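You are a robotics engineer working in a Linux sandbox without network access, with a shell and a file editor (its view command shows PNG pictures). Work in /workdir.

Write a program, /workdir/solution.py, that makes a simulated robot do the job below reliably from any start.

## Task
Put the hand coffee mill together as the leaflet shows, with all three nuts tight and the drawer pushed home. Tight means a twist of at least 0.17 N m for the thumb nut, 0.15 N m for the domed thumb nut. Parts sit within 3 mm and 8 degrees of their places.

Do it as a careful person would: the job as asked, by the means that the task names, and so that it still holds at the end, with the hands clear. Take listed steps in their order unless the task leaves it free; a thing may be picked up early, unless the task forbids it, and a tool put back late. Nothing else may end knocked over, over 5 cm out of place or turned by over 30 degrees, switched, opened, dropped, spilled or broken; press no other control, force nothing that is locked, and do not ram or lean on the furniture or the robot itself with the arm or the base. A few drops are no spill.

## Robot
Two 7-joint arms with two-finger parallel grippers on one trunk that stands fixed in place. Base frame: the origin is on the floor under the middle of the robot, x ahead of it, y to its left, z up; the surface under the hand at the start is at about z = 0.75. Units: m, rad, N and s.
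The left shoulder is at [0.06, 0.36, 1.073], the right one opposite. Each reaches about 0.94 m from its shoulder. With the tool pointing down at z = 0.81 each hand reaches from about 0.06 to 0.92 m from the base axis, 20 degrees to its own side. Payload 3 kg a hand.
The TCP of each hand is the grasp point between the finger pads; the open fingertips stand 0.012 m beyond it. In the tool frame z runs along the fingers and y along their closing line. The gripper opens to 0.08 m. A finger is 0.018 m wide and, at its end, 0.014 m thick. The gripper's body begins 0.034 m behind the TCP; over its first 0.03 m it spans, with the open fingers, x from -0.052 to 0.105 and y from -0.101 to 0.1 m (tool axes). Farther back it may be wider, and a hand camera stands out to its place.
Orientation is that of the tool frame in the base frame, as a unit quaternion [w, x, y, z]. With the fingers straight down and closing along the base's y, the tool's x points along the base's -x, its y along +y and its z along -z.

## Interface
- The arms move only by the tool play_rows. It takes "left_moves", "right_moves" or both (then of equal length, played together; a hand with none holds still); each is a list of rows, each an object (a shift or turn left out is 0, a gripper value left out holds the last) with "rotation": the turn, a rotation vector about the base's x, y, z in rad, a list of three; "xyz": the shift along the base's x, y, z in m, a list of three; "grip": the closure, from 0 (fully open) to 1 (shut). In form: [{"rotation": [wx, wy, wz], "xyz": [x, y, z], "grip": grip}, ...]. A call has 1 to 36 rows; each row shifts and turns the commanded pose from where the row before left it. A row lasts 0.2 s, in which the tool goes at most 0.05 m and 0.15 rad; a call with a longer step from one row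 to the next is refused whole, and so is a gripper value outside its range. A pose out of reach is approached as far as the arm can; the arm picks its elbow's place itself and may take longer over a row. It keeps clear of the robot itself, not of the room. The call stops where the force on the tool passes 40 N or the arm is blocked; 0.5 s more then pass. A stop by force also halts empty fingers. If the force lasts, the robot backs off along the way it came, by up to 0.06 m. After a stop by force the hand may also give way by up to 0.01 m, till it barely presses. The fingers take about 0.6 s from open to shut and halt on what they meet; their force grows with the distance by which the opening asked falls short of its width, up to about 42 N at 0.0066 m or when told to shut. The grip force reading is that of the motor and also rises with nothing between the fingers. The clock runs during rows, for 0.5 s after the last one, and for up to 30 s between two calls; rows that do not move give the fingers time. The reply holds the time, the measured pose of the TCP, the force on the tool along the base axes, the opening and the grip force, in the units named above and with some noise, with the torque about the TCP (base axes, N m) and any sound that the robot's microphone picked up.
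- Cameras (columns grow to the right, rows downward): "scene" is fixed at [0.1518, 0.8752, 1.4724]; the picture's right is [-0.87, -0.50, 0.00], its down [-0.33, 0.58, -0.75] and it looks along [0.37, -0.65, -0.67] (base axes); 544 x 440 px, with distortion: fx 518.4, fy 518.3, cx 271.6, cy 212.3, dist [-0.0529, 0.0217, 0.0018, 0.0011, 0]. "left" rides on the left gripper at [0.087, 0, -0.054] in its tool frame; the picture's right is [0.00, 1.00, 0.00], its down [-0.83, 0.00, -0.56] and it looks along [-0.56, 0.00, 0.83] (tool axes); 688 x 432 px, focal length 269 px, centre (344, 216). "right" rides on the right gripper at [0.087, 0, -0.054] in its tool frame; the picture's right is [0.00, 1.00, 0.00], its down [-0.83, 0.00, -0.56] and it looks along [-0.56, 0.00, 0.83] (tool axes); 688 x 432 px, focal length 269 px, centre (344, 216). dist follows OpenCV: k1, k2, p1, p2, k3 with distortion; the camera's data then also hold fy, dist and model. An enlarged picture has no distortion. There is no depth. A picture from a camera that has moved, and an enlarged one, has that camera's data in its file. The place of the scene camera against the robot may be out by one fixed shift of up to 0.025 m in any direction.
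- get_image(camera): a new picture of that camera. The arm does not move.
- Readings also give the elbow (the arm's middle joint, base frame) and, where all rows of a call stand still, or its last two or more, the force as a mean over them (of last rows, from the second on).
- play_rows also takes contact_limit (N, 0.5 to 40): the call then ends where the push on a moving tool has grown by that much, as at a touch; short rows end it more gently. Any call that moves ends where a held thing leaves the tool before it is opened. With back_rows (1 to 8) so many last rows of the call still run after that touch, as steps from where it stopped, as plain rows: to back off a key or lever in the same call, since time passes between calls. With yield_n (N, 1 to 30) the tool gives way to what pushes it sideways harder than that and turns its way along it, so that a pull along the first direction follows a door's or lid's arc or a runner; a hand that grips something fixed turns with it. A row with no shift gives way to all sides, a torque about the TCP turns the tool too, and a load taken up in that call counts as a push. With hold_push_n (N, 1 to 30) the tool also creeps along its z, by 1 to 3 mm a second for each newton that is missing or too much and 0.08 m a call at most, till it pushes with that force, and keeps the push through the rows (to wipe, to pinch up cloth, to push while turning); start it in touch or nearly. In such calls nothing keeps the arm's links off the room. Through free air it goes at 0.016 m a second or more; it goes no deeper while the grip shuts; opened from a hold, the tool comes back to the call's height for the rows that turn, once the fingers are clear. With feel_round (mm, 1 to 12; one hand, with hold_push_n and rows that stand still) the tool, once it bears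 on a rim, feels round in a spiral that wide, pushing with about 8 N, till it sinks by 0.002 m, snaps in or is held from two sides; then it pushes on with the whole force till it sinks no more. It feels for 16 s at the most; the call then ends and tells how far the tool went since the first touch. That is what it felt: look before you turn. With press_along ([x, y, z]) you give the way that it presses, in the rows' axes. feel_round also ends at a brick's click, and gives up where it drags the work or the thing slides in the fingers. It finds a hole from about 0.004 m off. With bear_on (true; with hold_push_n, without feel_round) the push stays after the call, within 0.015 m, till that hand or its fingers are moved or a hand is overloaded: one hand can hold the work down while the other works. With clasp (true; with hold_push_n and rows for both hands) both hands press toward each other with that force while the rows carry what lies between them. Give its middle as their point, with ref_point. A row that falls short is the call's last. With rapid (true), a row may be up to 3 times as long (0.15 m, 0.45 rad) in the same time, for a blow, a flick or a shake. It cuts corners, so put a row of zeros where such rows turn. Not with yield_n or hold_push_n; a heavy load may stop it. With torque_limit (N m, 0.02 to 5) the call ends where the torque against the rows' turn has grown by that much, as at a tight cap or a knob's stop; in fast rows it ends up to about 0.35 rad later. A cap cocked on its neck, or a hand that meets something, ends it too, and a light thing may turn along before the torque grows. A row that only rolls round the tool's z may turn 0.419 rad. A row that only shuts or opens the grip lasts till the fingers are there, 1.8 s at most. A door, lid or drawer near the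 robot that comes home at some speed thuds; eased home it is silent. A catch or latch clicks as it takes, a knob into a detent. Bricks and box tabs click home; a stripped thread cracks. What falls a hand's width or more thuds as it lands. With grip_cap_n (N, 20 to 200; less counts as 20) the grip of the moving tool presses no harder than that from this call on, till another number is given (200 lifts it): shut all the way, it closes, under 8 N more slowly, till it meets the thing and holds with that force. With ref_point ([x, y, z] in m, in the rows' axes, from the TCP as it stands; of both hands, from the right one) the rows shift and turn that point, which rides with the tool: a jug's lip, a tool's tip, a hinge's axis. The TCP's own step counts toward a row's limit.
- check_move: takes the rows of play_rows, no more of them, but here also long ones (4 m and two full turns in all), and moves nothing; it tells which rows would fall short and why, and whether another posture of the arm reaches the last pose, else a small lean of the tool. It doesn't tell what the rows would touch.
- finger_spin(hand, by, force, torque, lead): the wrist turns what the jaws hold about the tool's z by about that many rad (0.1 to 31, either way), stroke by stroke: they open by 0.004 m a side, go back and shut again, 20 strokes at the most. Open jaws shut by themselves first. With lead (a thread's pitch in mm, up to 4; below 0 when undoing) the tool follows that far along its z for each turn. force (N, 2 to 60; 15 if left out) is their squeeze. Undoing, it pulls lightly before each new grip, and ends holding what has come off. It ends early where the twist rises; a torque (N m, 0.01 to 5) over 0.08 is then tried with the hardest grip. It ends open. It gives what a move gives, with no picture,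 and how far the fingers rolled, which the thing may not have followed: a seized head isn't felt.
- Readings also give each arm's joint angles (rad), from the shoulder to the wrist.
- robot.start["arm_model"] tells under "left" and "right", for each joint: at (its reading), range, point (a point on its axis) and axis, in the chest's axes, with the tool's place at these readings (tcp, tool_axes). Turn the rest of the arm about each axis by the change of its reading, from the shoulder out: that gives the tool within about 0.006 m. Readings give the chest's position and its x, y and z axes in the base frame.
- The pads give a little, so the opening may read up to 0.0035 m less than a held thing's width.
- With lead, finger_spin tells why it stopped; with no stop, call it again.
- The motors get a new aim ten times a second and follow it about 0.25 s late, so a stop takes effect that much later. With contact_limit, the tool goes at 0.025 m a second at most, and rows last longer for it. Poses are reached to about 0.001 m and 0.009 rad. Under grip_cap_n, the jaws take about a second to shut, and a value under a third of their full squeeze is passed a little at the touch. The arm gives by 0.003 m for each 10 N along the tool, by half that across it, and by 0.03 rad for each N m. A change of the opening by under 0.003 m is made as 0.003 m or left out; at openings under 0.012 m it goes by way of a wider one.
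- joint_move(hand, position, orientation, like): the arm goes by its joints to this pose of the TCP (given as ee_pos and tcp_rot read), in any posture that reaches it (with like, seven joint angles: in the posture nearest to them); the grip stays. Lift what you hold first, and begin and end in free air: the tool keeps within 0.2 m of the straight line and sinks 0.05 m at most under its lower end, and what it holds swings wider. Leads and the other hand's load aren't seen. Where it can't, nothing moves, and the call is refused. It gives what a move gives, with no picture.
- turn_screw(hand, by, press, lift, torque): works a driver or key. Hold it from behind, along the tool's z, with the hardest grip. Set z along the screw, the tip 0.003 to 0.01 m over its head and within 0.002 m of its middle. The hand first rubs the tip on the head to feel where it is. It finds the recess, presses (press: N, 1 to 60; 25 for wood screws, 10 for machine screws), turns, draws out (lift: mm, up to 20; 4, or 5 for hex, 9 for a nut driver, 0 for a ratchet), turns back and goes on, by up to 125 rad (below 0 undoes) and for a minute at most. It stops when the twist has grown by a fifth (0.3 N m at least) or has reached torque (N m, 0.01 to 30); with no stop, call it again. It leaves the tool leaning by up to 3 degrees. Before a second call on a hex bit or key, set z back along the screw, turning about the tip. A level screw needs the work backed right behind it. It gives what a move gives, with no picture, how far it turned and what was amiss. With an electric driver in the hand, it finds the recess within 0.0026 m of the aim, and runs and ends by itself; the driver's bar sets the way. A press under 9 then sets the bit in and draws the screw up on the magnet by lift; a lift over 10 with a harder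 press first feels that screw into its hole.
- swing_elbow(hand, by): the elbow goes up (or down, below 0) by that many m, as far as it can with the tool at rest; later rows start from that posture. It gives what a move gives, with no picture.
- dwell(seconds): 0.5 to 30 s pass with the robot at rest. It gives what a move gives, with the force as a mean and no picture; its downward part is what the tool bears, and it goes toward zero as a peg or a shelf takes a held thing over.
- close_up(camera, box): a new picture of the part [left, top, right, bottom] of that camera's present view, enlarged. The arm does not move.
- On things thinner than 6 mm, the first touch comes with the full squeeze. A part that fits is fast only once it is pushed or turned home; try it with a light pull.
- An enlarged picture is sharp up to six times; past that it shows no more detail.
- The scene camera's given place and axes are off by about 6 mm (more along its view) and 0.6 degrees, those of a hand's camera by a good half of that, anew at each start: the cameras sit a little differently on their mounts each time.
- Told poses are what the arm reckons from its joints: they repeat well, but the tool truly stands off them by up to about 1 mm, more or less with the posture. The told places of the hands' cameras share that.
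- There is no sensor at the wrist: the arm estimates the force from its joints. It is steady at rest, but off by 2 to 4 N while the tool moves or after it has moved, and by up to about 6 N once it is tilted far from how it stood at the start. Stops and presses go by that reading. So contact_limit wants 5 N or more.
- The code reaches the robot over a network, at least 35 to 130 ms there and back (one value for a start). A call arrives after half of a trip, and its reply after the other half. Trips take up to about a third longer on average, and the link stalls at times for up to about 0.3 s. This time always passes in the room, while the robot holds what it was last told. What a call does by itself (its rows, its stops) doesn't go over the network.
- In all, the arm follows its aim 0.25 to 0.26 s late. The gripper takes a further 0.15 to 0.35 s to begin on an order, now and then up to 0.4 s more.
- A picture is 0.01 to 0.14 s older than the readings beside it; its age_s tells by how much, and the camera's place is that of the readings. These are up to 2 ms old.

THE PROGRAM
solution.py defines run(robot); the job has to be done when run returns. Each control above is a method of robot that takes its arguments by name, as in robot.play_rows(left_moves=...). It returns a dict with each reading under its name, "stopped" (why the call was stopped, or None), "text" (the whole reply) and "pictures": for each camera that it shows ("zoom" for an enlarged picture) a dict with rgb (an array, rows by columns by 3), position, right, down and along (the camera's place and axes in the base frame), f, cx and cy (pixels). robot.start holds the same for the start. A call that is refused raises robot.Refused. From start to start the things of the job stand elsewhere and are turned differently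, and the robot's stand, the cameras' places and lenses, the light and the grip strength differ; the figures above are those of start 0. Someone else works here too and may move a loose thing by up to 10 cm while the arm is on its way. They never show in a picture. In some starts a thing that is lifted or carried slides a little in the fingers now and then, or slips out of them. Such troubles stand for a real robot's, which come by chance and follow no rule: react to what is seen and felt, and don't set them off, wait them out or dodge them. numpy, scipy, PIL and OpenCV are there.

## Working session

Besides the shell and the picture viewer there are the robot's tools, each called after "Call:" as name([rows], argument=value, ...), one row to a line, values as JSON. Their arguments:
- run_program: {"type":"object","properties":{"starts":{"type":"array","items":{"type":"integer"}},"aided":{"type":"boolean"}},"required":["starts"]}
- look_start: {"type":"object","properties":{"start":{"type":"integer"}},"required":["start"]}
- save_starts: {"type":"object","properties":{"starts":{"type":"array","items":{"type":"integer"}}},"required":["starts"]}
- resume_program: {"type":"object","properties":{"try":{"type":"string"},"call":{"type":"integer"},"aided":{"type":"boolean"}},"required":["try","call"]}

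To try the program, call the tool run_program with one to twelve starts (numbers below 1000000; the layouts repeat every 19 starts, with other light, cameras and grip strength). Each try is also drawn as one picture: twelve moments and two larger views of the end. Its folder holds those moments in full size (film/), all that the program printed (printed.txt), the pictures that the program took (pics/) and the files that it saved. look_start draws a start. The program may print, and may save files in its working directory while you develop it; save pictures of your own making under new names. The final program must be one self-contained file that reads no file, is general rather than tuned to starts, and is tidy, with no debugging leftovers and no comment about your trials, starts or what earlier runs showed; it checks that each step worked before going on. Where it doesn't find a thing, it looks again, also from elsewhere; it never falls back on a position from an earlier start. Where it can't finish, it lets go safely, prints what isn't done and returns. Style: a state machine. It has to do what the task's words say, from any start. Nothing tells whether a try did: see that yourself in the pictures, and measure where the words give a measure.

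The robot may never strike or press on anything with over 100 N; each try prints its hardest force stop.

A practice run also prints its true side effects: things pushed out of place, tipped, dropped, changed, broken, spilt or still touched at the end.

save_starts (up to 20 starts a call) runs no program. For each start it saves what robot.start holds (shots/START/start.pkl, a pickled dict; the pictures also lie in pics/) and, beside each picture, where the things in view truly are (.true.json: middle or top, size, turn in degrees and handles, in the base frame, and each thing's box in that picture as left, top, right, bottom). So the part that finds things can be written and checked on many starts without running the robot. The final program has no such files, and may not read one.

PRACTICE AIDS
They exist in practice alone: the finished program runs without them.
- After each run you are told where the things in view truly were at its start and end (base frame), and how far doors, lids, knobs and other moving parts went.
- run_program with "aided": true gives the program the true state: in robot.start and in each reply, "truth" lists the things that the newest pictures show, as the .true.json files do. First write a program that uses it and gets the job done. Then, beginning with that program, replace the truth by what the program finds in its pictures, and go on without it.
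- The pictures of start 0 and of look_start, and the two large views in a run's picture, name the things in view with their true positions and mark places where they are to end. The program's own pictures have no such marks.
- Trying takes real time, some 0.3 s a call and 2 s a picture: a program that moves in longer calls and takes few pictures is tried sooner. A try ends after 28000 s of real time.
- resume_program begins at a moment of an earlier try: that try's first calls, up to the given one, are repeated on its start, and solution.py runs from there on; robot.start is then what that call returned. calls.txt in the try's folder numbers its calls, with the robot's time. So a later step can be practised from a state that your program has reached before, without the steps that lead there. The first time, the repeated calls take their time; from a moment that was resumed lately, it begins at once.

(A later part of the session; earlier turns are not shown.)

```bash
cd /workdir; cat dev/h_job.py
```

```text
# --------------------------------------------------------------------------- the job

TIGHT = 0.2                 # the twist, in N m, that each nut has to withstand
HOME = 1.5 * MM             # how near to its seat a nut has to be seen
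SETBACKS_A_STEP, MOVES_A_STEP = 10, 16
TIME_ALLOWED = 4000         # s
# Where a part that will not go in is tried next, sideways from where it seems to belong, in mm.
NUDGES = [(0, 0), (0, 0), (0, 0.8), (0, -0.8), (0.8, 0), (-0.8, 0), (0, 1.6), (0, -1.6)]


class State(Enum):
    SURVEY = auto()         # find the parts and the obstacles
    PLAN = auto()           # choose what to do next
    FIND = auto()           # look for a part whose place is not known
    GRASP = auto()
    CARRY = auto()
    SEAT = auto()           # put the held part into its place on the mill
    CHECK = auto()          # see that it sits there
    SET_DOWN = auto()       # put the held part on the table
    TIGHTEN = auto()
    PUSH = auto()           # push the drawer home
    RECOVER = auto()        # get free after a setback
    LEAVE = auto()          # take the hands clear and tell what is not done
    END = auto()


class Job:
    """The state machine. Each state is a method that returns the next one, or raises a setback."""

    def __init__(self, robot):
        self.crew = Crew(robot)
        self.bench = self.crew.bench
        self.step = self.bench.case         # the first part of the leaflet that is not done
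        self.move = None
        self.ways_out = {}                  # for a hand in a tight place, the pose that frees it
        self.setbacks, self.moves = Counter(), Counter()
        self.surveyed = False

    def run(self):
        state = State.SURVEY
        while state is not State.END:
            try:
                state = getattr(self, state.name.lower())()
            except Setback as setback:
                print(f"{self.step.name}: {setback}")
                self.setbacks[self.step] += 1
                if isinstance(setback, Dropped):
                    self.lose_hold()
                state = State.RECOVER if self.setbacks[self.step] < SETBACKS_A_STEP + 4 else State.LEAVE

    def lose_hold(self):
        hold, self.crew.hold = self.crew.hold, None
        if hold:
            frame = hold.arm.tool @ inverse(hold.grip)
            hold.part.frame, hold.part.known = shifted(frame, Z * (TABLE - lowest(hold.part.shape, frame))), False

    def come_out(self):
        while self.ways_out:
            arm, tool = self.ways_out.popitem()
            arm.go(tool)

    # ---- choosing and finding

    def survey(self):
        self.crew.survey()
        self.surveyed = True
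        return State.PLAN

    def missing(self):
        """A part that has to be found before going on."""
        return next((part for part in self.bench.parts
                     if not part.known and (part is self.step or part.frame is not None)), None)

    def plan(self):
        bench = self.bench
        if all(part.done for part in bench.parts):
            return State.LEAVE
        part = self.step = next(part for part in bench.parts if not part.done)
        clock = max(arm.reading["t"] for arm in bench.arms)
        if self.setbacks[part] >= SETBACKS_A_STEP or self.moves[part] >= MOVES_A_STEP or clock > TIME_ALLOWED:
            return State.LEAVE
        if not self.surveyed:
            return State.SURVEY
        if self.missing():
            return State.FIND
        if part.mounted:
            return State.PUSH if part is bench.drawer else State.TIGHTEN
        self.moves[part] += 1
        if part is bench.case:
            self.move = None if self.moves[part] > 8 or bench.workable(part.frame) else bench.relocation()
            part.done = self.move is None
            return State.PLAN if part.done else State.GRASP
        self.move = next(filter(None, bench.moves(part)), None)
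        if self.move is None:
            part.known, part.spoilt = False, ()
            raise Setback("no hand can get at it")
        return State.GRASP

    def find(self):
        crew, part = self.crew, self.missing()
        if part is self.bench.case:
            crew.find_case([view for view, in crew.tour([0 * X])])
        elif not (part.frame is not None and crew.search_near(part)):
            step = 0.05 * level(2.4 * self.setbacks[self.step])
            if not crew.search(part, [view for view, in crew.tour([step])], TABLE_TOP):
                part.frame = None
                raise Setback(f"the {part.name} is nowhere to be seen")
        return State.PLAN

    # ---- taking and placing

    def grasp(self):
        crew, hold = self.crew, self.move.hold
        arm, part, before = hold.arm, hold.part, hold.part.frame
        crew.call_in(arm)
        part.spoilt += (part.frame @ hold.grip,)
        crew.travel(arm, shifted(part.frame @ hold.grip, Z * HOVER), min(hold.width + TO_TAKE, SPAN))
        lying = lowest(part.shape, part.frame) < TABLE + 3 * MM and tilt_of(part.frame) < 0.1
        part.known = crew.sight(arm, part, LYING if lying else ANYHOW)
        if not part.known or apart(part.frame, before) > 5 * MM or np.linalg.norm(turn_between(part.frame, before)) > 0.2:
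            part.spoilt = part.spoilt[:-1]
            return State.PLAN
        tool = part.frame @ hold.grip
        self.ways_out[arm] = shifted(tool, Z * HOVER)
        arm.go(shifted(tool, Z * 18 * MM))
        if arm.feel(tool) > 2 * MM:
            raise Setback(f"the fingers met something on the way down to the {part.name}")
        arm.settle(tool)
        arm.grip(0)
        if not hold.width - 4 * MM < arm.opening < hold.width + 2 * MM:
            arm.grip(min(hold.width + TO_TAKE, SPAN))
            part.known = False
            raise Setback(f"the fingers did not close on the {part.name} as they should")
        crew.hold, part.spoilt = hold._replace(grip=inverse(part.frame) @ arm.tool), ()
        self.ways_out.clear()
        arm.shift(Z * (8 * MM if part is self.bench.case else RISE))
        crew.gauge()
        return State.CARRY

    def carry(self):
        hold, goal = self.crew.hold, self.move.goal
        if not self.move.fitting:
            self.crew.travel(hold.arm, shifted(goal @ hold.grip, Z * 14 * MM))
            return State.SET_DOWN
        if apart(hold.grip, self.move.hold.grip) > 2 * MM or not np.allclose(hold.grip, self.move.hold.grip, atol=0.08):
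            goal = self.bench.landing(hold, self.bench.cloud(hold.part), {})[1]
        if goal is None:
            raise Setback(f"the {hold.part.name} has turned in the fingers")
        self.crew.travel(hold.arm, shifted(goal @ hold.grip, self.bench.way(hold.part) * hold.part.gates[0] * MM))
        return State.SEAT

    def aim(self, gate):
        """The tool pose that puts the held part at its entry, from fresh measures of both."""
        crew, bench = self.crew, self.bench
        arm, part = crew.hold.arm, crew.hold.part
        crew.gauge()
        crew.sight_case(arm)
        over_spindle = part.entry[2, 3] + gate * MM * part.way[2] > 0.13
        if over_spindle:
            crew.sight_square(arm)
        entry = min(bench.entries(part), key=lambda entry: np.linalg.norm(turn_between(part.frame, entry)))
        if part.reversible and part.frame[2, 2] < 0 or np.linalg.norm(turn_between(part.frame, entry)) > 0.85:
            raise Setback(f"the {part.name} has turned in the fingers")
        if over_spindle:
            entry[:2, 3] = bench.spindle.frame[:2, 3]
        return entry @ crew.hold.grip

    def seat(self):
        crew = self.crew
        arm, part = crew.hold.arm, crew.hold.part
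        way = self.bench.way(part)
        self.ways_out[arm] = arm.tool
        for gate, end in zip(part.gates, (*part.gates[1:], -1.0 * part.way[2])):
            for nudge in NUDGES:
                tool = self.aim(gate)
                if apart(arm.tool, shifted(tool, way * gate * MM)) > 3 * MM:
                    arm.go(shifted(tool, way * gate * MM))
                    tool = self.aim(gate)
                sideways = np.array([nudge[0] * tool[:3, 1], nudge[1] * np.cross(way, tool[:3, 1])]).sum(0)
                tool = shifted(tool, sideways * MM)
                arm.settle(shifted(tool, way * gate * MM))
                if arm.feel(shifted(tool, way * end * MM)) < (2 - min(end, 0)) * MM:
                    break
                arm.go(shifted(tool, way * gate * MM))
            else:
                raise Setback(f"the {part.name} will not go in")
        part.frame, part.mounted = arm.tool @ inverse(crew.hold.grip), True
        width, crew.hold = crew.hold.width, None
        self.ways_out.clear()
        arm.grip(width + TO_LET_GO)
        arm.shift(Z * RISE)
        arm.shift(way * max(part.gates[0] * MM - RISE, RISE))
        return State.CHECK

    def place_of(self, arm, part, leeway):
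        """A mounted part's pose in the case's axes, from fresh measures of both; None if it is not to be seen."""
        self.crew.sight_case(arm)
        return inverse(self.bench.case.frame) @ part.frame if self.crew.sight(arm, part, leeway) else None

    def check(self):
        arm, part = self.move.hold.arm, self.step
        place = self.place_of(arm, part, (0.001, 0.001, 0.002, 0.03, 0.03, 0.04))
        if place is None or apart(place, part.entry) > 3 * MM or tilt_of(place) > 0.12:
            part.mounted, part.known = False, place is not None
            raise Setback(f"the {part.name} does not sit in its place")
        part.frame = self.bench.case.frame @ pose(part.entry[:3, 3], yaw=yaw_of(place))
        part.done = not part.rest_of_way
        return State.PLAN

    def set_down(self):
        crew = self.crew
        arm, part = crew.hold.arm, crew.hold.part
        seen = crew.sight(arm, part, ANYHOW)
        grip = inverse(part.frame) @ arm.tool
        if seen and np.linalg.norm(turn_between(part.frame, self.move.goal)) < 0.25:
            arm.settle(shifted(self.move.goal @ grip, Z * 10 * MM))
        arm.feel(shifted(arm.tool, Z * (TABLE - 1 * MM - lowest(part.shape, arm.tool @ inverse(grip)))))
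        part.frame, width, crew.hold = arm.tool @ inverse(grip), crew.hold.width, None
        arm.grip(min(width + TO_LET_GO, SPAN))
        arm.shift(Z * HOVER)
        part.known = tilt_of(part.frame) < 0.3
        if part.known:
            part.frame = upright(part.frame)
            part.known = crew.sight(arm, part, LYING)
        return State.PLAN

    # ---- screwing and pushing

    def over_nut(self, nut, heading):
        """The tool pose that grips a nut on its thread, and how far the nut has yet to go down."""
        crew, bench = self.crew, self.bench
        crew.sight_case(bench.left)
        axis = carry(bench.case.frame, nut.entry[:3, 3])
        nut.frame = pose((*axis[:2], nut.frame[2, 3]))
        if not crew.sight(bench.left, nut, ON_AXIS):
            nut.mounted = nut.known = False
            raise Setback(f"the {nut.name} is not on its thread")
        return bench.screw_tool(nut, nut.frame[:3, 3], heading), nut.frame[2, 3] - axis[2] + nut.rest_of_way * MM

    def run_down(self, nut, heading, sweep):
        """Screws a nut on till it has come home and the fingers slip on it, then tries whether it is tight."""
        arm = self.bench.left
        tool, gap = self.over_nut(nut, heading)
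        arm.go(shifted(tool, Z * 14 * MM))
        if arm.feel(tool) > 2 * MM:
            raise Setback(f"the fingers met something on the way down to the {nut.name}")
        stroke, gaps = arm.stroke_rows(sweep, nut.pinches[0].width * MM, SCREW_OPENING), [gap]
        while len(gaps) < 7 or gaps[-7] - gaps[-1] > 1 * MM:
            arm.settle(tool)
            arm.play(stroke * (36 // len(stroke)))
            tool, gap = self.over_nut(nut, heading)
            gaps.append(gap)
            if max(gaps[-3:]) < HOME:
                arm.settle(tool)
                tight = arm.withstands(TIGHT)
                arm.go(tool)
                if tight:
                    return
        raise Setback(f"the {nut.name} does not go home")

    def stop_crank(self):
        """Puts the right hand in the way of the crank's knob; returns that side and the window left for the nut."""
        crew, bench = self.crew, self.bench
        crew.park(bench.left)
        for least in (FAIR_SWEEP, LEAST_SWEEP):
            for stop, side, heading, sweep in bench.brakes(bench.cloud(bench.dome, bench.crank), least):
                if abs(wrap(side - yaw_of(bench.crank.frame))) > 0.5:
                    with suppress(NoWay):
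                        crew.travel(bench.right, stop @ pose(-Z * STAND_OFF), 0)
                        self.ways_out[bench.right] = bench.right.tool
                        bench.right.go(stop)
                        return side, heading, sweep
        raise Setback("there is no room to stop the crank")

    def turn_crank(self, heading, sweep):
        """Turns the crank, by its tight nut, to the side where the leaflet shows it."""
        bench, arm = self.bench, self.bench.left
        for _ in range(12):
            ahead = wrap(yaw_of(bench.crank.frame) - yaw_of(bench.case.frame) - 3.06) + 3.06
            if ahead < 0.06:
                return
            angle = min(ahead, sweep)
            arm.settle(self.over_nut(bench.dome, heading)[0])
            arm.play(arm.stroke_rows(angle, bench.dome.pinches[0].width * MM, SCREW_OPENING))
            bench.crank.frame = bench.crank.frame @ pose(yaw=-angle)
            if angle == ahead:
                self.crew.sight(arm, bench.crank, (0.0005, 0.0005, 0.001, 0.01, 0.01, 0.15), (10 * MM,))

    def tighten(self):
        crew, bench, nut = self.crew, self.bench, self.step
        left, right = bench.arms
        if nut is bench.dome:
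            side, heading, sweep = self.stop_crank()
        else:
            heading, sweep = bench.window(nut, bench.cloud(nut))
            if sweep < LEAST_SWEEP:
                raise Setback("there is no room to turn it")
            crew.call_in(left)
        crew.travel(left, shifted(bench.screw_tool(nut, nut.frame[:3, 3], heading), Z * HOVER), SCREW_OPENING)
        self.ways_out[left] = left.tool
        self.run_down(nut, heading, sweep)
        nut.done = True
        if nut is bench.dome:
            bench.crank.frame = pose(bench.crank.frame[:3, 3], yaw=side + 0.3)
            right.go(self.ways_out.pop(right))
            crew.sight(left, bench.crank, (0.0005, 0.0005, 0.001, 0.01, 0.01, 0.15), (14 * MM,))
            self.turn_crank(heading, sweep)
        self.come_out()
        return State.PLAN

    def push(self):
        crew, bench, drawer = self.crew, self.bench, self.bench.drawer
        home = drawer.entry[1, 3] + drawer.rest_of_way * MM
        pusher = bench.pusher(bench.cloud(drawer))
        if pusher is None:
            raise Setback("there is no room to push it")
        arm, way = pusher[0], bench.way(drawer)
        crew.call_in(arm)
        grip = inverse(bench.case.frame) @ pusher[1]
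        crew.travel(arm, shifted(bench.case.frame @ grip, way * (drawer.rest_of_way + 12) * MM), 0)
        self.ways_out[arm] = arm.tool
        for beyond in (1, 3, 6, None):
            place = self.place_of(arm, drawer, (0.003, 0.003, 0.002, 0.02, 0.02, 0.02))
            if place is not None and place[1, 3] > home - 1 * MM:
                drawer.done = True
                self.come_out()
                return State.PLAN
            if beyond:
                tool = bench.case.frame @ grip
                arm.feel(shifted(tool, -way * beyond * MM), 20)
                arm.go(self.ways_out[arm])
                drawer.frame = bench.case.frame @ shifted(drawer.entry, Y * drawer.rest_of_way * MM)
        raise Setback("the drawer does not go home")

    # ---- getting free

    def recover(self):
        crew, bench = self.crew, self.bench
        if crew.hold and crew.hold.arm.opening < 0.4 * crew.hold.width:
            self.lose_hold()
        self.come_out()
        hold = crew.hold
        if hold is None:
            return State.PLAN
        cloud = np.vstack([bench.cloud(hold.part), bench.case.cloud[:0 if hold.part is bench.case else None]])
        here = hold.part.middle(hold.arm.tool @ inverse(hold.grip))
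        spots = [here[:2], *bench.free_spots(here, cloud)]
        for goal, _ in bench.set_downs(hold, spots, cloud, heading_of(hold.arm.tool)):
            self.move = Move(hold, goal, False)
            return State.CARRY
        self.move = Move(hold, hold.arm.tool @ inverse(hold.grip), False)
        return State.SET_DOWN

    def leave(self):
        hold, self.crew.hold = self.crew.hold, None
        for arm in self.bench.arms:
            with suppress(Setback):
                if hold and hold.arm is arm:
                    arm.feel(shifted(arm.tool, Z * (TABLE + 15 * MM - arm.tool[2, 3])))
                    arm.grip(min(arm.opening + TO_TAKE, SPAN))
                self.crew.park(arm)
        undone = [part.name for part in self.bench.parts if not part.done]
        print(f"Not done: {', '.join(undone)}." if undone else "The mill is put together.")
        return State.END


def run(robot):
    Job(robot).run()
```

```bash
cd /workdir; cat dev/z_debug.py; cat dev/lg.sh dev/st.py dev/t7.py dev/t15.py dev/t21.py dev/off.py; cat /tmp/ed.py; ls runs | tail -30
```

```text
# ---- development only
import pickle, time, traceback, sys
_LOG=open('log.txt','w',buffering=1); _N=[0]; _T=[0.0]; _C=[0]; _J=[None]; _TAG=['']
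def log(*a): print('%6.1f c%d'%(_T[0],_C[0]),*a,file=_LOG)
def fmt(T): return '[%.1f %.1f %.1f] y%.1f t%.1f'%(*(T[:3,3]/MM),math.degrees(yaw_of(T)),math.degrees(tilt_of(T)))
def _draw(placed,tag):
    ims={}
    for view,shape,rel in placed:
        if id(view) not in ims: ims[id(view)]=(255*(view.rgb[:,:,::-1]/255.)**0.7).astype(np.uint8).copy()
        im=ims[id(view)]; t=Trace(view,shape,rel,0.6*MM)
        if len(t.points):
            m=t.likeness(np.zeros(len(t.points)),0.2*MM)[0].max(1)
            for (u,v),k in zip(t.pixels,m): cv2.circle(im,(int(u*16),int(v*16)),12,(0,255,0) if k>0.4 else (0,0,255),-1,cv2.LINE_AA,4)
    for k,im in enumerate(ims.values()): cv2.imwrite('d%03d_%s%d.jpg'%(_N[0],tag,k),im,[1,80])
    _N[0]+=1
def _name(shape):
    j=_J[0]; return next((p.name.split()[0] for p in j.bench.parts if p.shape is shape),'square')
_locate=locate
def locate(shapes,views,guess,leeway,reach):
    f,m=_locate(shapes,views,guess,leeway,reach); who=sys._getframe(1).f_code.co_name
    if who=='fit': who=sys._getframe(2).f_code.co_name
    if who not in('spot','<listcomp>','sight_square'):
        b=_J[0].bench; n=_name(shapes[0]); rel=inverse(b.case.frame)@f
        log('   fit d%03d'%_N[0],who,n,'met %.2f'%m,'d',((f[:3,3]-guess[:3,3])/MM).round(1),np.degrees(turn_between(guess,f)).round(1),fmt(f) if n=='case' or np.linalg.norm(rel[:2,3])>.2 else 'rel '+fmt(rel))
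        _draw(laid(shapes,views,f),n)
    elif who=='sight_square': _J[0]._sq=(views,shapes); _J[0]._sqm=getattr(_J[0],'_sqm',[])[-3:]+[round(m,2)]
    return f,m
def _after(cls,name,fn):
    old=getattr(cls,name)
    def new(self,*a,**k):
        r=old(self,*a,**k); fn(self,r,*a,**k); return r
    setattr(cls,name,new)
def _sq(c,r,arm):
    f=c.bench.spindle.frame@pose(Z*SQUARE*MM); log('   square d%03d'%_N[0],_J[0]._sqm,fmt(inverse(c.bench.case.frame)@f)); _draw(laid(_J[0]._sq[1],_J[0]._sq[0],f),'square')
_after(Crew,'sight_square',_sq)
def _spot(c,r,part,views,*a):
    white=c.bench.left.white
    log('   spot',part.name,' | '.join('%.2f %s'%(s,fmt(f)) for s,f in r[:(5 if part.tint is None else 3)]),'tint',[np.round(t,2).tolist() for t in [v.tint(part.shape,r[0][1],white) for v in views] if t is not None][:2] if r else '')
_after(Crew,'spot',_spot)
def _cal(c,r,arm,views,*a):
    P=laid([c.bench.case.shape],views,c.bench.case.frame)
    log('   calib',arm.side,(arm.mount[:3,3]/MM).round(2),turn_between(np.eye(4),arm.mount).round(4),'met %.2f'%support(P),fmt(c.bench.case.frame))
_after(Crew,'calibrate',_cal)
def _ori(c,r,views):
    f=c.bench.case.frame; F=[f@pose(yaw=k*math.pi/2) for k in range(4)]
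    log('   orient',fmt(f),'tops',[round(float(support(laid([c.bench.case.shape],views,g))),2) for g in F[:2]],'fronts',[round((matches(laid([c.opening],views,g))-.3).sum()) for g in F])
_after(Crew,'orient_case',_ori)
_after(Arm,'feel',lambda a,r,t,*x:log('   feel short %.1f'%(r/MM),'F',a.reading[a.side+'_ft_force'],'side',((a.tool[:3,3]-t[:3,3])/MM).round(1)))
_after(Arm,'grip',lambda a,r,o:log('   grip %.1f'%(a.opening/MM)))
_follow=Arm.follow
def follow(a,poses,*x,**k):
    tr=a.track(poses) if len(poses)>6 else None; _follow(a,poses,*x,**k)
    if tr and (np.abs(tr[-1]-a.joints).max()>.15): log('   track',tr[-1].round(2),'real',a.joints.round(2))
Arm.follow=follow
_call=Arm.call
def _tour(c,r,steps):
    if len(steps)>1: pickle.dump(([[dict(rgb=cv2.imencode('.png',v.rgb)[1],told=v.told,f=v.f,centre=v.centre) for v in g] for g in r],_J[0]._start.get('truth')),open('tour.pk','wb'))
_after(Crew,'tour',_tour)
TIME_ALLOWED=1500; SETBACKS_A_STEP=6
def call(self,name,**k):
    _C[0]+=1; t0=_T[0]
    if _T[0]>1800 or _C[0]>1800: raise RuntimeError('cap')
    try: r=getattr(self.robot,name)(**k)
    except self.robot.Refused as e: log('   REFUSED',name,e); raise Setback(f'{name} was refused: {e}')
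    _T[0]=r.get('t',_T[0])
    if r.get('stopped') or name in('joint_move','swing_elbow','finger_spin'): log('   call',name,'%.1fs'%(_T[0]-t0),r.get('stopped'),r.get('fingers rolled',''),'q',np.round(r.get(self.side+'_joint angles',[]),2).tolist())
    if f'{self.side}_ee_pos' in r: self.reading=r
    if 'left the tool' in (r.get('stopped') or ''): raise Dropped('the part slipped out of the fingers')
    return r
Arm.call=call
def _wrap(name):
    old=getattr(Job,name)
    def new(self):
        t0=time.process_time(); m=self.move
        log(name.upper(),self.step.name)
        _save(self,name)
        try: r=old(self)
        except Setback as e: log('  SETBACK',e); raise
        if name=='plan' and r is State.GRASP:
            m=self.move; t=m.hold.part.frame@m.hold.grip; g=m.goal@m.hold.grip
            log('  move',m.hold.arm.side,m.hold.part.name,'at',fmt(m.hold.part.frame),'h%.1f>%.1f lean %.2f>%.2f'%(heading_of(t),heading_of(g),math.atan2(t[2,0],-t[2,2]),math.atan2(g[2,0],-g[2,2])),'fit' if m.fitting else 'to '+fmt(m.goal),'cpu %.1f'%(time.process_time()-t0))
        return r
    setattr(Job,name,new)
def _save(j,name):
    if name=='plan':
        b=j.bench
        pickle.dump(dict(fixed=b.fixed.astype(np.float32),parts=[(p.frame,p.known,p.mounted,p.done,p.spoilt) for p in b.parts],arms=[(a.mount,a.calibrated,{k:v for k,v in a.reading.items() if k not in('pictures','truth')}) for a in b.arms],start=None),open('st%03d.pk'%_C[0],'wb'))
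for _s in State:
    if _s is not State.END: _wrap(_s.name.lower())
def run(robot):
    j=_J[0]=Job(robot); j._start=robot.start; pickle.dump(robot.start,open('start.pk','wb'))
    try: j.run()
    except Exception: log(traceback.format_exc()); print(traceback.format_exc()[-600:])
    log('END cpu %.0f'%time.process_time())
#!/bin/sh
# lg.sh dir from to
sed -e 's/ q \[.*//' -e 's/stopped in row.*as much as was asked.*/touch/' -e 's/; the commanded pose.*//' -e 's/ (the readings.*//' -e 's/np.float64//g' -e 's/  */ /g' runs/$1/log.txt | awk -v a=$2 -v b=$3 '$1>=a && $1<=b' | grep -v "call play_rows.*touch" | cut -c1-${4:-150}
import glob,re,sys,collections
R=collections.defaultdict(list)
for d in sorted(sum((glob.glob('runs/%s_*'%a) for a in sys.argv[1:]),[])):
    cur=None
    for l in open(d+'/log.txt'):
        m=re.match(r' *\S+ c\d+ ([A-Z_]{4,}) (.*)',l)
        if m:
            cur=None
            if m[1]=='SEAT': cur=[]; R[m[2].replace('first ','').replace('second ','')].append((d[-2:],cur))
        elif cur is not None and 'feel short' in l: cur.append(float(re.search(r'short (\S+)',l)[1]))
for k,v in R.items():
    n={'spindle':2,'ring burr':2,'hopper':3,'crank':2}.get(k,1)
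    print(k,len(v),'seatings; retried:',' | '.join('%s:%s'%(s,' '.join('%.0f'%x for x in c)) for s,c in v if len(c)>n))
exec(open('/workdir/dev/off.py').read())
class R:
    def __init__(s,d): s.start=pickle.load(open(d+'/start.pk','rb'))
def load(d,n):
    r=R(d); c=Crew(r); b=c.bench; s=pickle.load(open(f'{d}/st{n:03d}.pk','rb')); b.fixed=s['fixed']
    for p,v in zip(b.parts,s['parts']): p.frame,p.known,p.mounted,p.done,p.spoilt=v
    for a,v in zip(b.arms,s['arms']): a.mount,a.calibrated,a.reading=v
    return c,b
if __name__=='__main__':
    c,b=load('runs/018_start39',18); a=b.left
    print(a.limits.round(2), a.joints, fmt(a.tool), fmt(b.right.tool))
    for place,h,l in STATIONS:
        for st in (0*X,.07*X,.07*Y):
            t=stance((0,0,0),h,l); t=shifted(t,place-(t@CAMERA)[:3,3]+st)
            w=carry(t,-.207*Z); j=a.solve(t)
            print(place,st,'%.3f'%np.linalg.norm(w-a.pivots[0]),None if j is None else j.round(2))
__name__='x'
exec(open('/workdir/dev/t7.py').read())
import json,glob,re
def view(d,n,a):
    C=[int(l.split()[0]) for l in open(d+'/calls.txt') if l.split()[-1] in('close_up','get_image')]; P=sorted(glob.glob(d+'/pics/*.png'),key=lambda f:int(f.split('/')[-1].split('_')[0]))[3:]
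    f=P[C.index(n)]; p=json.load(open(f[:-3]+'json')); p['rgb']=cv2.imread(f)[:,:,::-1]
    return View(p,a.mount)
E=Shape(1.0)
for side in (-1,1): E.box((side*22.8,side*32.5),(-5,5),(16,20))
for s in range(39,45):
    d=f'runs/020_start{s}'; c,b=load(d,sorted(int(x[-6:-3]) for x in glob.glob(d+'/st[0-9][0-9][0-9].pk'))[1]); k=0
    for l in open(d+'/log.txt'):
        m=re.search(r'c(\d+) +fit d\d+ (\w+) ring met (\S+) .*\] \[.*\] \[(\S+) (\S+) (\S+)\] y(\S+) t(\S+)',l)
        if m and 'rel' not in l and k<5 and float(m[8])<3:
            k+=1; v=view(d,int(m[1]),b.left); F=pose(np.array([float(m[i]) for i in (4,5,6)])*MM,yaw=math.radians(float(m[7])))
            F=locate([b.ring.shape],[v],F,ANYHOW,4*MM)[0]; t0=time.time()
            v.screens=[(b.ring.shape,F)] if 1 else []; sc=np.array([(matches(laid([E],[v],F@pose(yaw=j*math.pi/72)),0.3*MM)-0.3).sum() for j in range(72)])
            j=sc.argmax(); rest=np.delete(sc,[(j+i)%72 for i in range(-6,7)])
            print(s,m[1],m[2],m[3],'best',j*2.5,'%.3f next %.3f mean %.3f'%(sc[j],rest.max(),rest.mean()),'nb %.3f %.3f'%(sc[j-1],sc[(j+1)%72]),'%.2fs'%(time.time()-t0))
__name__='x'; sys_=__import__('sys'); args=sys_.argv[1:]; sys_.argv=sys_.argv[:1]
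exec(open('/workdir/dev/t17.py').read())
import glob,re
for d in args:
    d='runs/'+d; L=open(d+'/log.txt').read().split('\n'); l=next(x for x in L if 'no hand can' in x); n=int(re.search(r' c(\d+)',l)[1])
    c,b=load(d,n); p=next(p for p in b.parts if not p.done); print('==',d,n,p.name,fmt(p.frame),'case',fmt(b.case.frame),'spoilt',len(p.spoilt),why(b) if 0 else '')
    plot(b,'/tmp/m_%s.png'%d[-2:]); cloud=b.cloud(p)
    for arm in b.arms:
        G=grasps(p,p.frame,False); tk=[Hold(arm,p,g,w) for _,g,w in G if b.taking(Hold(arm,p,g,w),p.frame,cloud)]
        sc={}; up=pose(Z*TABLE); ld=[(g,w) for _,g,w in grasps(p,up,True) if straddles(p,up,up@g,w) and b.landing(Hold(arm,p,g,w),cloud,sc)[0]]
        def nm(g): return '(%.0f %.0f l%.1f h%.1f)'%(g[0,3]/MM,g[1,3]/MM,math.atan2(g[2,0],-g[2,2]),heading_of(g))
        print(arm.side,'takes',len(tk),[nm(h.grip) for h in tk[:8]],'\n   lands',[nm(g) for g,w in ld])
    print('spots',np.round(b.free_spots(p.middle(),cloud),2).tolist())
import sys,time,pickle; sys.path.insert(0,'/workdir/dev'); import sv,lay
for f in 'a_geom b_fit e_find c_parts d_arm f_plan g_crew h_job'.split(): exec(compile(open(f'/workdir/dev/{f}.py').read(),f,'exec'))
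NM={'mill case':'case','burr spindle':'spindle','ring burr':'ring','hopper':'hopper','thumb nut':'nut','thrust collar':'collar','crank':'crank','domed thumb nut':'dome','grounds drawer':'drawer'}
def tp(t): n=NM[t['name']]; return pose(t['centre'][:2]+[TABLE],yaw=math.radians(t['yaw']))@pose({'crank':(-.0438,0,0),'drawer':(0,-.0447,0)}.get(n,(0,0,0)))
def fmt(T): return '[%.1f %.1f %.1f] yaw %.1f tilt %.2f'%(*(T[:3,3]/MM),math.degrees(yaw_of(T)),math.degrees(tilt_of(T)))
class R0:
    def __init__(s,k): s.start=pickle.load(open(f'/workdir/shots/{k}/start.pkl','rb'))
def bench(k):
    r=R0(k); b=Bench(Arm(r,'left'),Arm(r,'right')); T=lay.truth(k); nuts=list(b.nuts); fx=[]
    for t in T:
        n=NM.get(t['name'])
        if n:
            p=(nuts.pop(0) if nuts else b.case) if n=="nut" else getattr(b,n)
            if not p.known: p.frame=tp(t); p.known=True
        elif 'syrup' in t['name']:
            fx.append(carry(pose(t['centre'][:2]+[TABLE],yaw=math.radians(t['yaw'])),Shape(2).box((-25,25),(-25,25),(0,105)).box((-10,10),(-10,10),(105,132)).cloud))
            if 'vanilla' in t['name']: sh=np.array(t['centre'])-(.628,-.165,.816)
    L=([np.array(t['centre']) for t in T if 'leaflet' in t['name']]+[np.array((.91,.33,0))])[0]-sh
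    for y0,y1,x0 in((L[1]-.21,L[1]+.21,L[0]-.0965),(-.6,-.185,.82)):
        fx.append(np.array([(x0+s*.12,y,TABLE+s*.265) for s in np.arange(0,1,.02) for y in np.arange(y0,y1,.006)])+sh)
    fx.append(carry(pose(np.array((.72,.41,.75))+sh),Shape(2).lathe([(0,0),(22,0),(22,15),(0,15)]).cloud))
    b.fixed=np.vstack(fx); return b
def desc(m,fr):
    if m is None: return None
    t=fr@m.hold.grip; g=m.goal@m.hold.grip
    return '%s %s h%.1f>%.1f lean %.2f %s'%(m.hold.arm.side[0],m.hold.part.name[:6],heading_of(t),heading_of(g),math.atan2(t[2,0],-t[2,2]),'fit' if m.fitting else 'to '+fmt(m.goal))
def sub(f,a,b,n=1):
    s=open(f).read(); assert s.count(a)>=1,(f,a); assert n==0 or s.count(a)==n,(f,a,s.count(a)); open(f,'w').write(s.replace(a,b))
A,B,C,D,E,P,G,H=['/workdir/dev/'+x+'.py' for x in 'a_geom b_fit c_parts d_arm e_find f_plan g_crew h_job'.split()]
017_start37
017_start38
018_start39
019_start39
019_start40
019_start41
019_start42
020_start39
020_start40
020_start41
020_start42
020_start43
020_start44
021_start39
022_start45
022_start46
022_start47
022_start48
023_start49
023_start50
023_start51
023_start52
023_start53
023_start54
023_start55
023_start56
023_start64
023_start66
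024_start51
025_start54
```

```bash
cd /workdir; for s in 49 50 51 52 53 54 55 56 64 66; do echo "== $s"; grep -n "SETBACK\|Error" runs/023_start$s/log.txt | cut -c1-170; done
```

```text
== 49
293: 899.0 c554   SETBACK the drawer does not sit in the fingers as it should
334: 973.3 c600   SETBACK the drawer does not sit in the fingers as it should
350:1012.7 c616   SETBACK no hand can get at it
357:1035.9 c624   SETBACK no hand can get at it
364:1059.0 c632   SETBACK no hand can get at it
371:1082.0 c640   SETBACK no hand can get at it
== 50
27: 106.8 c58   SETBACK the part slipped out of the fingers
244: 697.4 c440   SETBACK the part slipped out of the fingers
294: 767.2 c511   SETBACK the crank does not sit in the fingers as it should
399:1085.7 c707   SETBACK the case is not where it was seen
424:1162.4 c750   SETBACK the drawer does not sit in the fingers as it should
428:1166.4 c752   SETBACK the part slipped out of the fingers
435:1188.0 c760   SETBACK no hand can get at it
442:1210.2 c768   SETBACK no hand can get at it
449:1232.9 c776   SETBACK no hand can get at it
== 51
250: 641.4 c445   SETBACK the collar will not go in
308: 710.4 c530   SETBACK the collar will not go in
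373: 795.6 c618   SETBACK the crank does not sit in the fingers as it should
404: 829.0 c658   SETBACK the crank does not sit in its place
417: 936.4 c700   SETBACK the crank is nowhere to be seen
425: 999.4 c724   SETBACK the crank is nowhere to be seen
433:1066.9 c748   SETBACK the crank is nowhere to be seen
442:1124.9 c771   SETBACK the crank is nowhere to be seen
== 52
246: 675.3 c433   SETBACK the part slipped out of the fingers
257: 776.8 c469   SETBACK the crank is nowhere to be seen
266: 842.3 c492   SETBACK the crank is nowhere to be seen
274: 910.6 c516   SETBACK the crank is nowhere to be seen
282: 982.0 c540   SETBACK the crank is nowhere to be seen
291:1057.0 c566   SETBACK the crank is nowhere to be seen
== 53
282: 851.1 c538   SETBACK no hand can get at it
291: 887.3 c551   SETBACK no hand can get at it
300: 918.9 c563   SETBACK no hand can get at it
309: 950.6 c575   SETBACK no hand can get at it
318: 983.7 c587   SETBACK no hand can get at it
327:1014.9 c599   SETBACK no hand can get at it
== 54
28: 121.6 c59   SETBACK the part slipped out of the fingers
295: 762.6 c514   SETBACK the crank will not go in
299: 768.3 c517   SETBACK joint_move was refused: it found no way there; nothing moved
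303: 769.5 c519   SETBACK joint_move was refused: it found no way there; nothing moved
405:1121.3 c716   SETBACK no hand can get at it
412:1132.8 c722   SETBACK no hand can get at it
419:1144.3 c728   SETBACK no hand can get at it
426:1155.9 c734   SETBACK no hand can get at it
433:1167.4 c740   SETBACK no hand can get at it
440:1178.9 c746   SETBACK no hand can get at it
== 55
46:ValueError: need at least one array to concatenate
== 56
28: 139.8 c61   SETBACK the part slipped out of the fingers
45: 204.9 c91   SETBACK the part slipped out of the fingers
293: 869.7 c520   SETBACK the domed nut does not sit in its place
305: 885.1 c531   SETBACK the part slipped out of the fingers
316: 960.6 c566   SETBACK the domed nut is nowhere to be seen
322: 997.9 c582   SETBACK the domed nut is nowhere to be seen
328:1034.5 c598   SETBACK the domed nut is nowhere to be seen
334:1059.7 c612   SETBACK the domed nut is nowhere to be seen
== 64
337:1081.8 c646   SETBACK the drawer is nowhere to be seen
342:1123.0 c658   SETBACK the drawer is nowhere to be seen
350:1198.3 c677   SETBACK the drawer is nowhere to be seen
356:1248.2 c693   SETBACK the drawer is nowhere to be seen
391:1382.1 c751   SETBACK the drawer does not sit in the fingers as it should
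413:1401.8 c770   SETBACK the drawer does not sit in the fingers as it should
== 66
188: 599.9 c351   SETBACK the part slipped out of the fingers
252: 734.7 c447   SETBACK joint_move was refused: it found no way there; nothing moved
328: 994.3 c591   SETBACK the drawer does not sit in the fingers as it should
356:1025.3 c614   SETBACK the drawer does not sit in the fingers as it should
383:1046.2 c635   SETBACK the drawer does not sit in the fingers as it should
409:1066.8 c656   SETBACK the drawer does not sit in the fingers as it should
431:1086.0 c675   SETBACK the drawer does not sit in the fingers as it should
452:1105.5 c694   SETBACK the drawer does not sit in the fingers as it should
```

```bash
cd /workdir; sh dev/lg.sh 023_start49 535 575 200; echo; sh dev/lg.sh 023_start64 130 175 200; grep "call play_rows" runs/023_start64/log.txt | grep -v "as much as" | cut -c1-300 | head -5
```

```text
 535.2 c317 SEAT collar
 535.2 c318 fit d081 sight collar met 0.89 d [ 0.2 -0.3 -0.4] [ 0.1 -0. -0. ] rel [1.1 -0.2 175.5] y-0.2 t0.2
 535.2 c319 fit d082 sight_case case met 0.75 d [-0.2 0.8 0.4] [-0.1 -0. 0.3] [495.6 201.4 750.1] y-35.3 t0.1
 535.2 c320 square d083 [(0.75), (0.78), (0.78), (0.73)] [0.5 0.2 154.7] y-161.2 t0.1
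 540.6 c324 feel short 9.7 F [0.9, -0.4, 0.7] side [ 1. -0.7 9.7]
 541.6 c326 fit d084 sight collar met 0.90 d [ 0.1 -0.3 0. ] [-0.2 0.2 0. ] rel [-0.3 -0.5 175.1] y-0.2 t0.5
 541.6 c327 fit d085 sight_case case met 0.82 d [-0.4 -0.4 -0.2] [-0. -0. -0.3] [495.2 201.0 750.0] y-35.6 t0.0
 541.6 c328 square d086 [(0.79), (0.79), (0.54), (0.78)] [0.2 0.7 154.7] y-161.1 t0.0
 547.0 c332 feel short 9.8 F [1.8, -1.1, -0.7] side [0.7 0.1 9.8]
 548.0 c334 fit d087 sight collar met 0.90 d [-0.2 0.2 0.1] [-0.1 0.4 -0. ] rel [-0.3 0.6 175.0] y0.1 t0.5
 548.0 c335 fit d088 sight_case case met 0.80 d [ 0. 0.1 -0.2] [-0. 0. -0.] [495.3 201.1 749.8] y-35.6 t0.0
 548.0 c336 square d089 [(0.79), (0.79), (0.53), (0.78)] [0.2 0.4 154.7] y-160.6 t0.0
 552.5 c339 feel short 9.9 F [0.5, -0.9, 2.2] side [ 0.3 -0.5 9.9]
 553.5 c341 fit d090 sight collar met 0.89 d [-0. -0.2 -0.2] [-0.1 0.5 -0. ] rel [0.8 1.4 174.7] y-0.2 t1.0
 553.5 c342 fit d091 sight_case case met 0.79 d [0.1 0. 0.2] [-0. -0. 0.] [495.4 201.1 750.0] y-35.6 t0.0
 553.5 c343 square d092 [(0.78), (0.79), (0.51), (0.76)] [0.2 0.3 154.7] y-160.5 t0.0
 558.9 c347 call play_rows 2.2s stopped in row 7 (left hand): the force on the tool passed its limit at 40 N
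 558.9 c347 feel short 1.4 F [0.6, -0.3, 0.4] side [ 0.6 -0.1 1.4]
 559.9 c348 grip 41.3
 562.0 c350 CHECK collar
 562.0 c351 fit d093 sight_case case met 0.93 d [-0. 0.2 0. ] [-0. -0. -0.] [495.3 201.3 750.1] y-35.6 t0.0
 562.0 c352 fit d094 sight collar met 0.83 d [-0.1 -0.1 0.1] [-0.3 0.1 0. ] rel [0.3 -0.2 141.5] y-0.3 t0.1
 562.0 c352 PLAN collar
 562.0 c352 move left crank at [743.8 3.8 751.2] y-1.5 t0.0 h-0.0>-0.3 lean 0.00>-0.00 fit cpu 0.2
 562.0 c352 GRASP crank
 567.8 c354 fit d095 sight crank met 0.71 d [ 0.1 -1.6 0. ] [ 0. 0. -0.] [743.9 2.3 751.2] y-1.5 t0.1
 570.4 c356 feel short -0.1 F [0.9, 0.2, 0.7] side [-0.4 0.1 -0.1]
 574.1 c360 grip 10.8

 151.8 c57 fit d002 sight first met 0.80 d [-0.5 -0.1 0.3] [ 0. -0. -0.] rel [-52.6 -132.3 0.9] y90.4 t0.0
 154.4 c59 feel short -0.6 F [0.2, 1.2, -1.6] side [-0.2 0.8 -0.6]
 157.8 c63 grip 23.8
 158.8 c65 fit d003 sight first met 0.80 d [-0.2 1.3 0.1] [-0.9 0.1 -0. ] rel [-53.5 -133.1 21.3] y90.4 t0.9
 158.8 c65 CARRY case
 162.1 c66 SET_DOWN case
 162.1 c67 fit d004 sight first met 0.82 d [-0.7 0. 0.2] [-0.1 0.2 0. ] [380.5 100.5 763.5] y-0.2 t0.3
 166.1 c71 call play_rows 1.3s stopped in row 3 (left hand): the force on the tool passed its limit at 40 N
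 166.1 c71 feel short 1.5 F [0.6, 0.7, 0.1] side [-0.9 -0.3 1.5]
 167.1 c72 grip 33.8
 168.2 c74 fit d005 sight first met 0.83 d [0.5 0. 0.2] [-0. -0. -0.] [379.8 100.1 750.2] y0.2 t0.0
 168.2 c74 PLAN case
 168.2 c74 move left case at [663.8 307.4 749.4] y-90.4 t0.1 h-1.6>-1.1 lean -0.00>-0.00 to [573.8 307.4 750.0] y-60.4 t0.0 cpu 13.0
 168.2 c74 GRASP case
 166.1 c71    call play_rows 1.3s stopped in row 3 (left hand): the force on the tool passed its limit at 40 N (the readings are from after the stop); the commanded pose is now the measured one  q [0.87, 0.35, -0.14, 2.64, 0.14, 0.17, 0.6]
```

```bash
cd /workdir; python3 dev/st.py 020 022 023; sh dev/lg.sh 023_start51 735 830 170
```

```text
spindle 19 seatings; retried: 
ring burr 23 seatings; retried: 40:0 6 7 6 6 6 6 | 40:0 6 19 19 21 21 22 | 40:0 6 7 6 6 6 6 | 40:-1 6 6 7 6 19 4 | 40:1 6 6 7 6 6 6
hopper 18 seatings; retried: 40:-0 0 6 1
thumb nut 34 seatings; retried: 41:8 8 8 8 0 | 44:10 10 10 10 10 10 | 44:10 10 10 10 2 | 54:9 1 | 64:8 0
collar 14 seatings; retried: 46:9 1 | 49:10 10 10 1 | 51:10 10 10 10 10 10 19 9 | 51:10 9 10 10 9 9 19 9 | 52:10 2 | 56:10 2 | 66:10 2
crank 14 seatings; retried: 48:-1 9 9 10 10 0 | 50:-0 9 10 11 6 | 51:9 9 7 | 54:-0 10 10 10 10 16 15 16 15
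domed nut 10 seatings; retried: 45:7 8 7 2 | 48:8 2 | 56:7 2 | 66:7 2
drawer 15 seatings; retried: 
 737.9 c558 feel short 2.0 F [-1.3, -0.4, 2.0] side [-0.1 0. 2. ]
 739.0 c559 grip 41.0
 740.7 c561 CHECK collar
 740.7 c562 fit d161 sight_case case met 0.81 d [-0.3 0.2 0.1] [-0. -0. 0.] [665.4 202.9 749.1] y-76.7 t0.0
 740.7 c563 fit d162 sight collar met 0.83 d [ 0.6 -0.2 0.1] [-0.3 -0.1 0. ] rel [1.0 0.2 142.1] y-0.4 t0.1
 740.7 c563 PLAN collar
 740.7 c563 move left crank at [722.4 -14.4 748.5] y79.6 t0.1 h-1.8>-1.8 lean 0.30>0.30 to [412.1 177.0 750.0] y79.6 t0.0 cpu 1.1
 740.7 c563 GRASP crank
 744.8 c565 fit d163 sight crank met 0.64 d [-0.4 0.4 0.6] [-0. -0. -0.4] [722.0 -14.0 749.1] y79.2 t0.1
 747.2 c567 feel short 0.2 F [-0.8, -1.5, 0.9] side [0.5 0.1 0.1]
 750.5 c571 grip 11.2
 751.5 c573 fit d164 sight crank met 0.74 d [ 0.1 -0.1 0.4] [-0.2 0.2 -0.2] [721.8 -13.9 770.1] y79.0 t0.4
 751.5 c573 CARRY crank
 755.7 c574 SET_DOWN crank
 755.7 c575 fit d165 sight crank met 0.73 d [-0.4 -0.1 0.1] [0. 0.6 0.2] [411.6 177.2 763.5] y79.9 t0.9
 759.6 c579 feel short 0.8 F [-1.6, -2.1, -1.1] side [-0.5 -0.3 0.8]
 761.0 c580 grip 20.2
 762.2 c582 fit d166 sight crank met 0.64 d [-0.2 0.1 -0.9] [ 0. -0. -0.2] [411.2 177.1 749.1] y79.0 t0.0
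 762.2 c582 PLAN crank
 762.2 c582 move left crank at [411.2 177.1 749.1] y79.0 t0.0 h1.4>-1.9 lean 0.30>0.30 fit cpu 0.2
 762.2 c582 GRASP crank
 767.9 c584 fit d167 sight crank met 0.72 d [-0.7 0.8 -0.4] [-0. 0. 0.1] [410.5 177.9 748.7] y79.1 t0.0
 770.3 c586 feel short 0.5 F [-1.4, -1.1, 1.9] side [-0.3 -0.2 0.5]
 773.6 c590 grip 11.2
 774.6 c592 fit d168 sight crank met 0.78 d [-1.2 0.4 1.1] [ 1.7 -0.4 -0.3] [409.4 178.0 768.2] y79.0 t1.7
 774.6 c592 CARRY crank
 781.4 c593 SEAT crank
 781.4 c594 fit d169 sight crank met 0.70 d [-0.9 -0. 2.1] [ 2.8 -1.1 0.5] rel [0.5 0.5 176.8] y-32.0 t2.8
 781.4 c595 fit d170 sight_case case met 0.94 d [ 0. -0.1 -0.2] [ 0. -0. -0.1] [665.4 202.8 748.9] y-76.8 t0.0
 781.4 c596 square d171 [(0.69), (0.64), (0.64), (0.7)] [-0.2 0.9 154.7] y53.2 t0.0
 785.4 c600 feel short 9.4 F [-2.2, -1.3, -1.4] side [ 0.6 -0.3 9.4]
 786.1 c602 fit d172 sight crank met 0.67 d [-0.5 -0.3 1.3] [ 3. -0.9 -0.1] rel [-0.2 0.0 176.3] y-36.9 t2.7
 786.1 c603 fit d173 sight_case case met 0.92 d [-0. -0.4 0.3] [-0. -0. -0.1] [665.4 202.4 749.1] y-76.8 t0.0
 786.1 c604 square d174 [(0.67), (0.67), (0.59), (0.68)] [-0.2 1.0 154.7] y147.2 t0.0
 790.1 c608 feel short 8.8 F [-2.7, -1.6, -1.9] side [ 1. -0.3 8.8]
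 790.8 c610 fit d175 sight crank met 0.57 d [ 0.1 -0.5 1.2] [ 3.4 -0.7 -0.2] rel [-0.0 0.7 176.1] y-32.9 t3.7
 790.8 c611 fit d176 sight_case case met 0.94 d [ 0.1 0.1 -0. ] [0. 0. 0.] [665.4 202.5 749.1] y-76.8 t0.0
 790.8 c612 square d177 [(0.84), (0.84), (0.83), (0.84)] [1.1 0.4 154.8] y147.5 t0.0
 794.9 c616 feel short 6.9 F [-1.3, -1.6, -0.8] side [ 0.5 -0.4 6.9]
 795.6 c618 fit d178 sight crank met 0.37 d [ 0.1 0.4 -2. ] [ 0.1 -0.4 0.5] rel [0.2 1.0 174.1] y-32.1 t0.2
 795.6 c618 fit d179 sight crank met 0.38 d [ 1. 2.7 -1. ] [ 2. -0.7 0.2] rel [-1.9 2.4 175.1] y-32.4 t2.1
 795.6 c618 SETBACK the crank does not sit in the fingers as it should
 795.6 c618 RECOVER crank
 796.9 c619 CARRY crank
 800.0 c620 SET_DOWN crank
 800.0 c621 fit d180 sight crank met 0.49 d [-0. 0.4 2.9] [ 3.5 -0.6 -0.3] [433.3 262.0 767.0] y-109.1 t3.6
 803.7 c625 call play_rows 1.1s stopped in row 2 (left hand): the force on the tool passed its limit at 40 N
 803.7 c625 feel short 2.4 F [-1.9, -2.1, -1.8] side [0.1 0.6 2.4]
 805.2 c626 grip 20.5
 806.3 c628 fit d181 sight crank met 0.70 d [ 0.4 1.7 -0.3] [ 0. -0. 0.6] [433.8 263.7 749.7] y-108.0 t0.0
 806.3 c628 PLAN crank
 806.3 c628 move left crank at [433.8 263.7 749.7] y-108.0 t0.0 h-1.9>-1.9 lean -0.30>-0.30 fit cpu 0.2
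 806.3 c628 GRASP crank
 808.0 c630 fit d182 sight crank met 0.71 d [ 0.1 -0.5 0.3] [ 0. 0. -0.] [433.9 263.2 750.0] y-108.0 t0.1
 810.6 c632 feel short 0.5 F [-1.7, -2.3, 1.6] side [ 0. -0. 0.5]
 814.1 c636 grip 11.2
 815.0 c638 fit d183 sight crank met 0.76 d [-0.1 -0.5 0.5] [-0.1 0.4 -0.2] [433.9 263.1 770.2] y-108.2 t0.3
 815.0 c638 CARRY crank
 818.5 c639 SEAT crank
 818.5 c640 fit d184 sight crank met 0.73 d [0.5 0.3 0.5] [ 1.7 -0.7 -0. ] rel [-0.2 0.5 175.5] y-32.4 t2.0
 818.5 c641 fit d185 sight_case case met 0.89 d [-0.2 0.2 0.1] [ 0. -0. -0.] [665.3 202.6 749.2] y-76.8 t0.0
 818.5 c642 square d186 [(0.81), (0.81), (0.8), (0.81)] [1.0 0.6 154.8] y147.2 t0.0
 822.4 c646 feel short 0.6 F [-2.2, -1.3, 0.4] side [ 0.4 -0.6 0.6]
 822.4 c647 fit d187 sight crank met 0.75 d [-0. 0.1 -0.2] [ 0.1 -0. -0. ] rel [1.6 0.9 162.4] y-33.0 t0.2
 822.4 c648 fit d188 sight_case case met 0.92 d [ 0.3 -0.2 0.1] [ 0. -0. -0.1] [665.5 202.4 749.4] y-76.9 t0.0
 822.4 c649 square d189 [(0.85), (0.8), (0.81), (0.81)] [0.8 0.2 154.8] y146.6 t0.0
 826.2 c653 feel short 0.9 F [-0.8, -1.9, 2.3] side [-0.3 -0.1 0.9]
 827.3 c654 grip 20.2
 829.0 c656 CHECK crank
 829.0 c657 fit d190 sight_case case met 0.91 d [ 0.1 0.6 -0.5] [0. 0. 0.2] [665.6 203.1 748.9] y-76.7 t0.0
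 829.0 c658 fit d191 sight crank met 0.41 d [ 0. -1.1 1.9] [ 1. -0.1 -0.5] rel [2.0 -0.4 151.6] y-33.9 t0.5
 829.0 c658 fit d192 sight crank met 0.38 d [-0.2 -2.3 1.1] [-3.3 0.2 -1.8] rel [3.1 -0.9 150.8] y-35.3 t3.8
 829.0 c658 SETBACK the crank does not sit in its place
 829.0 c658 RECOVER crank
 829.0 c658 PLAN crank
 829.0 c658 FIND crank
```

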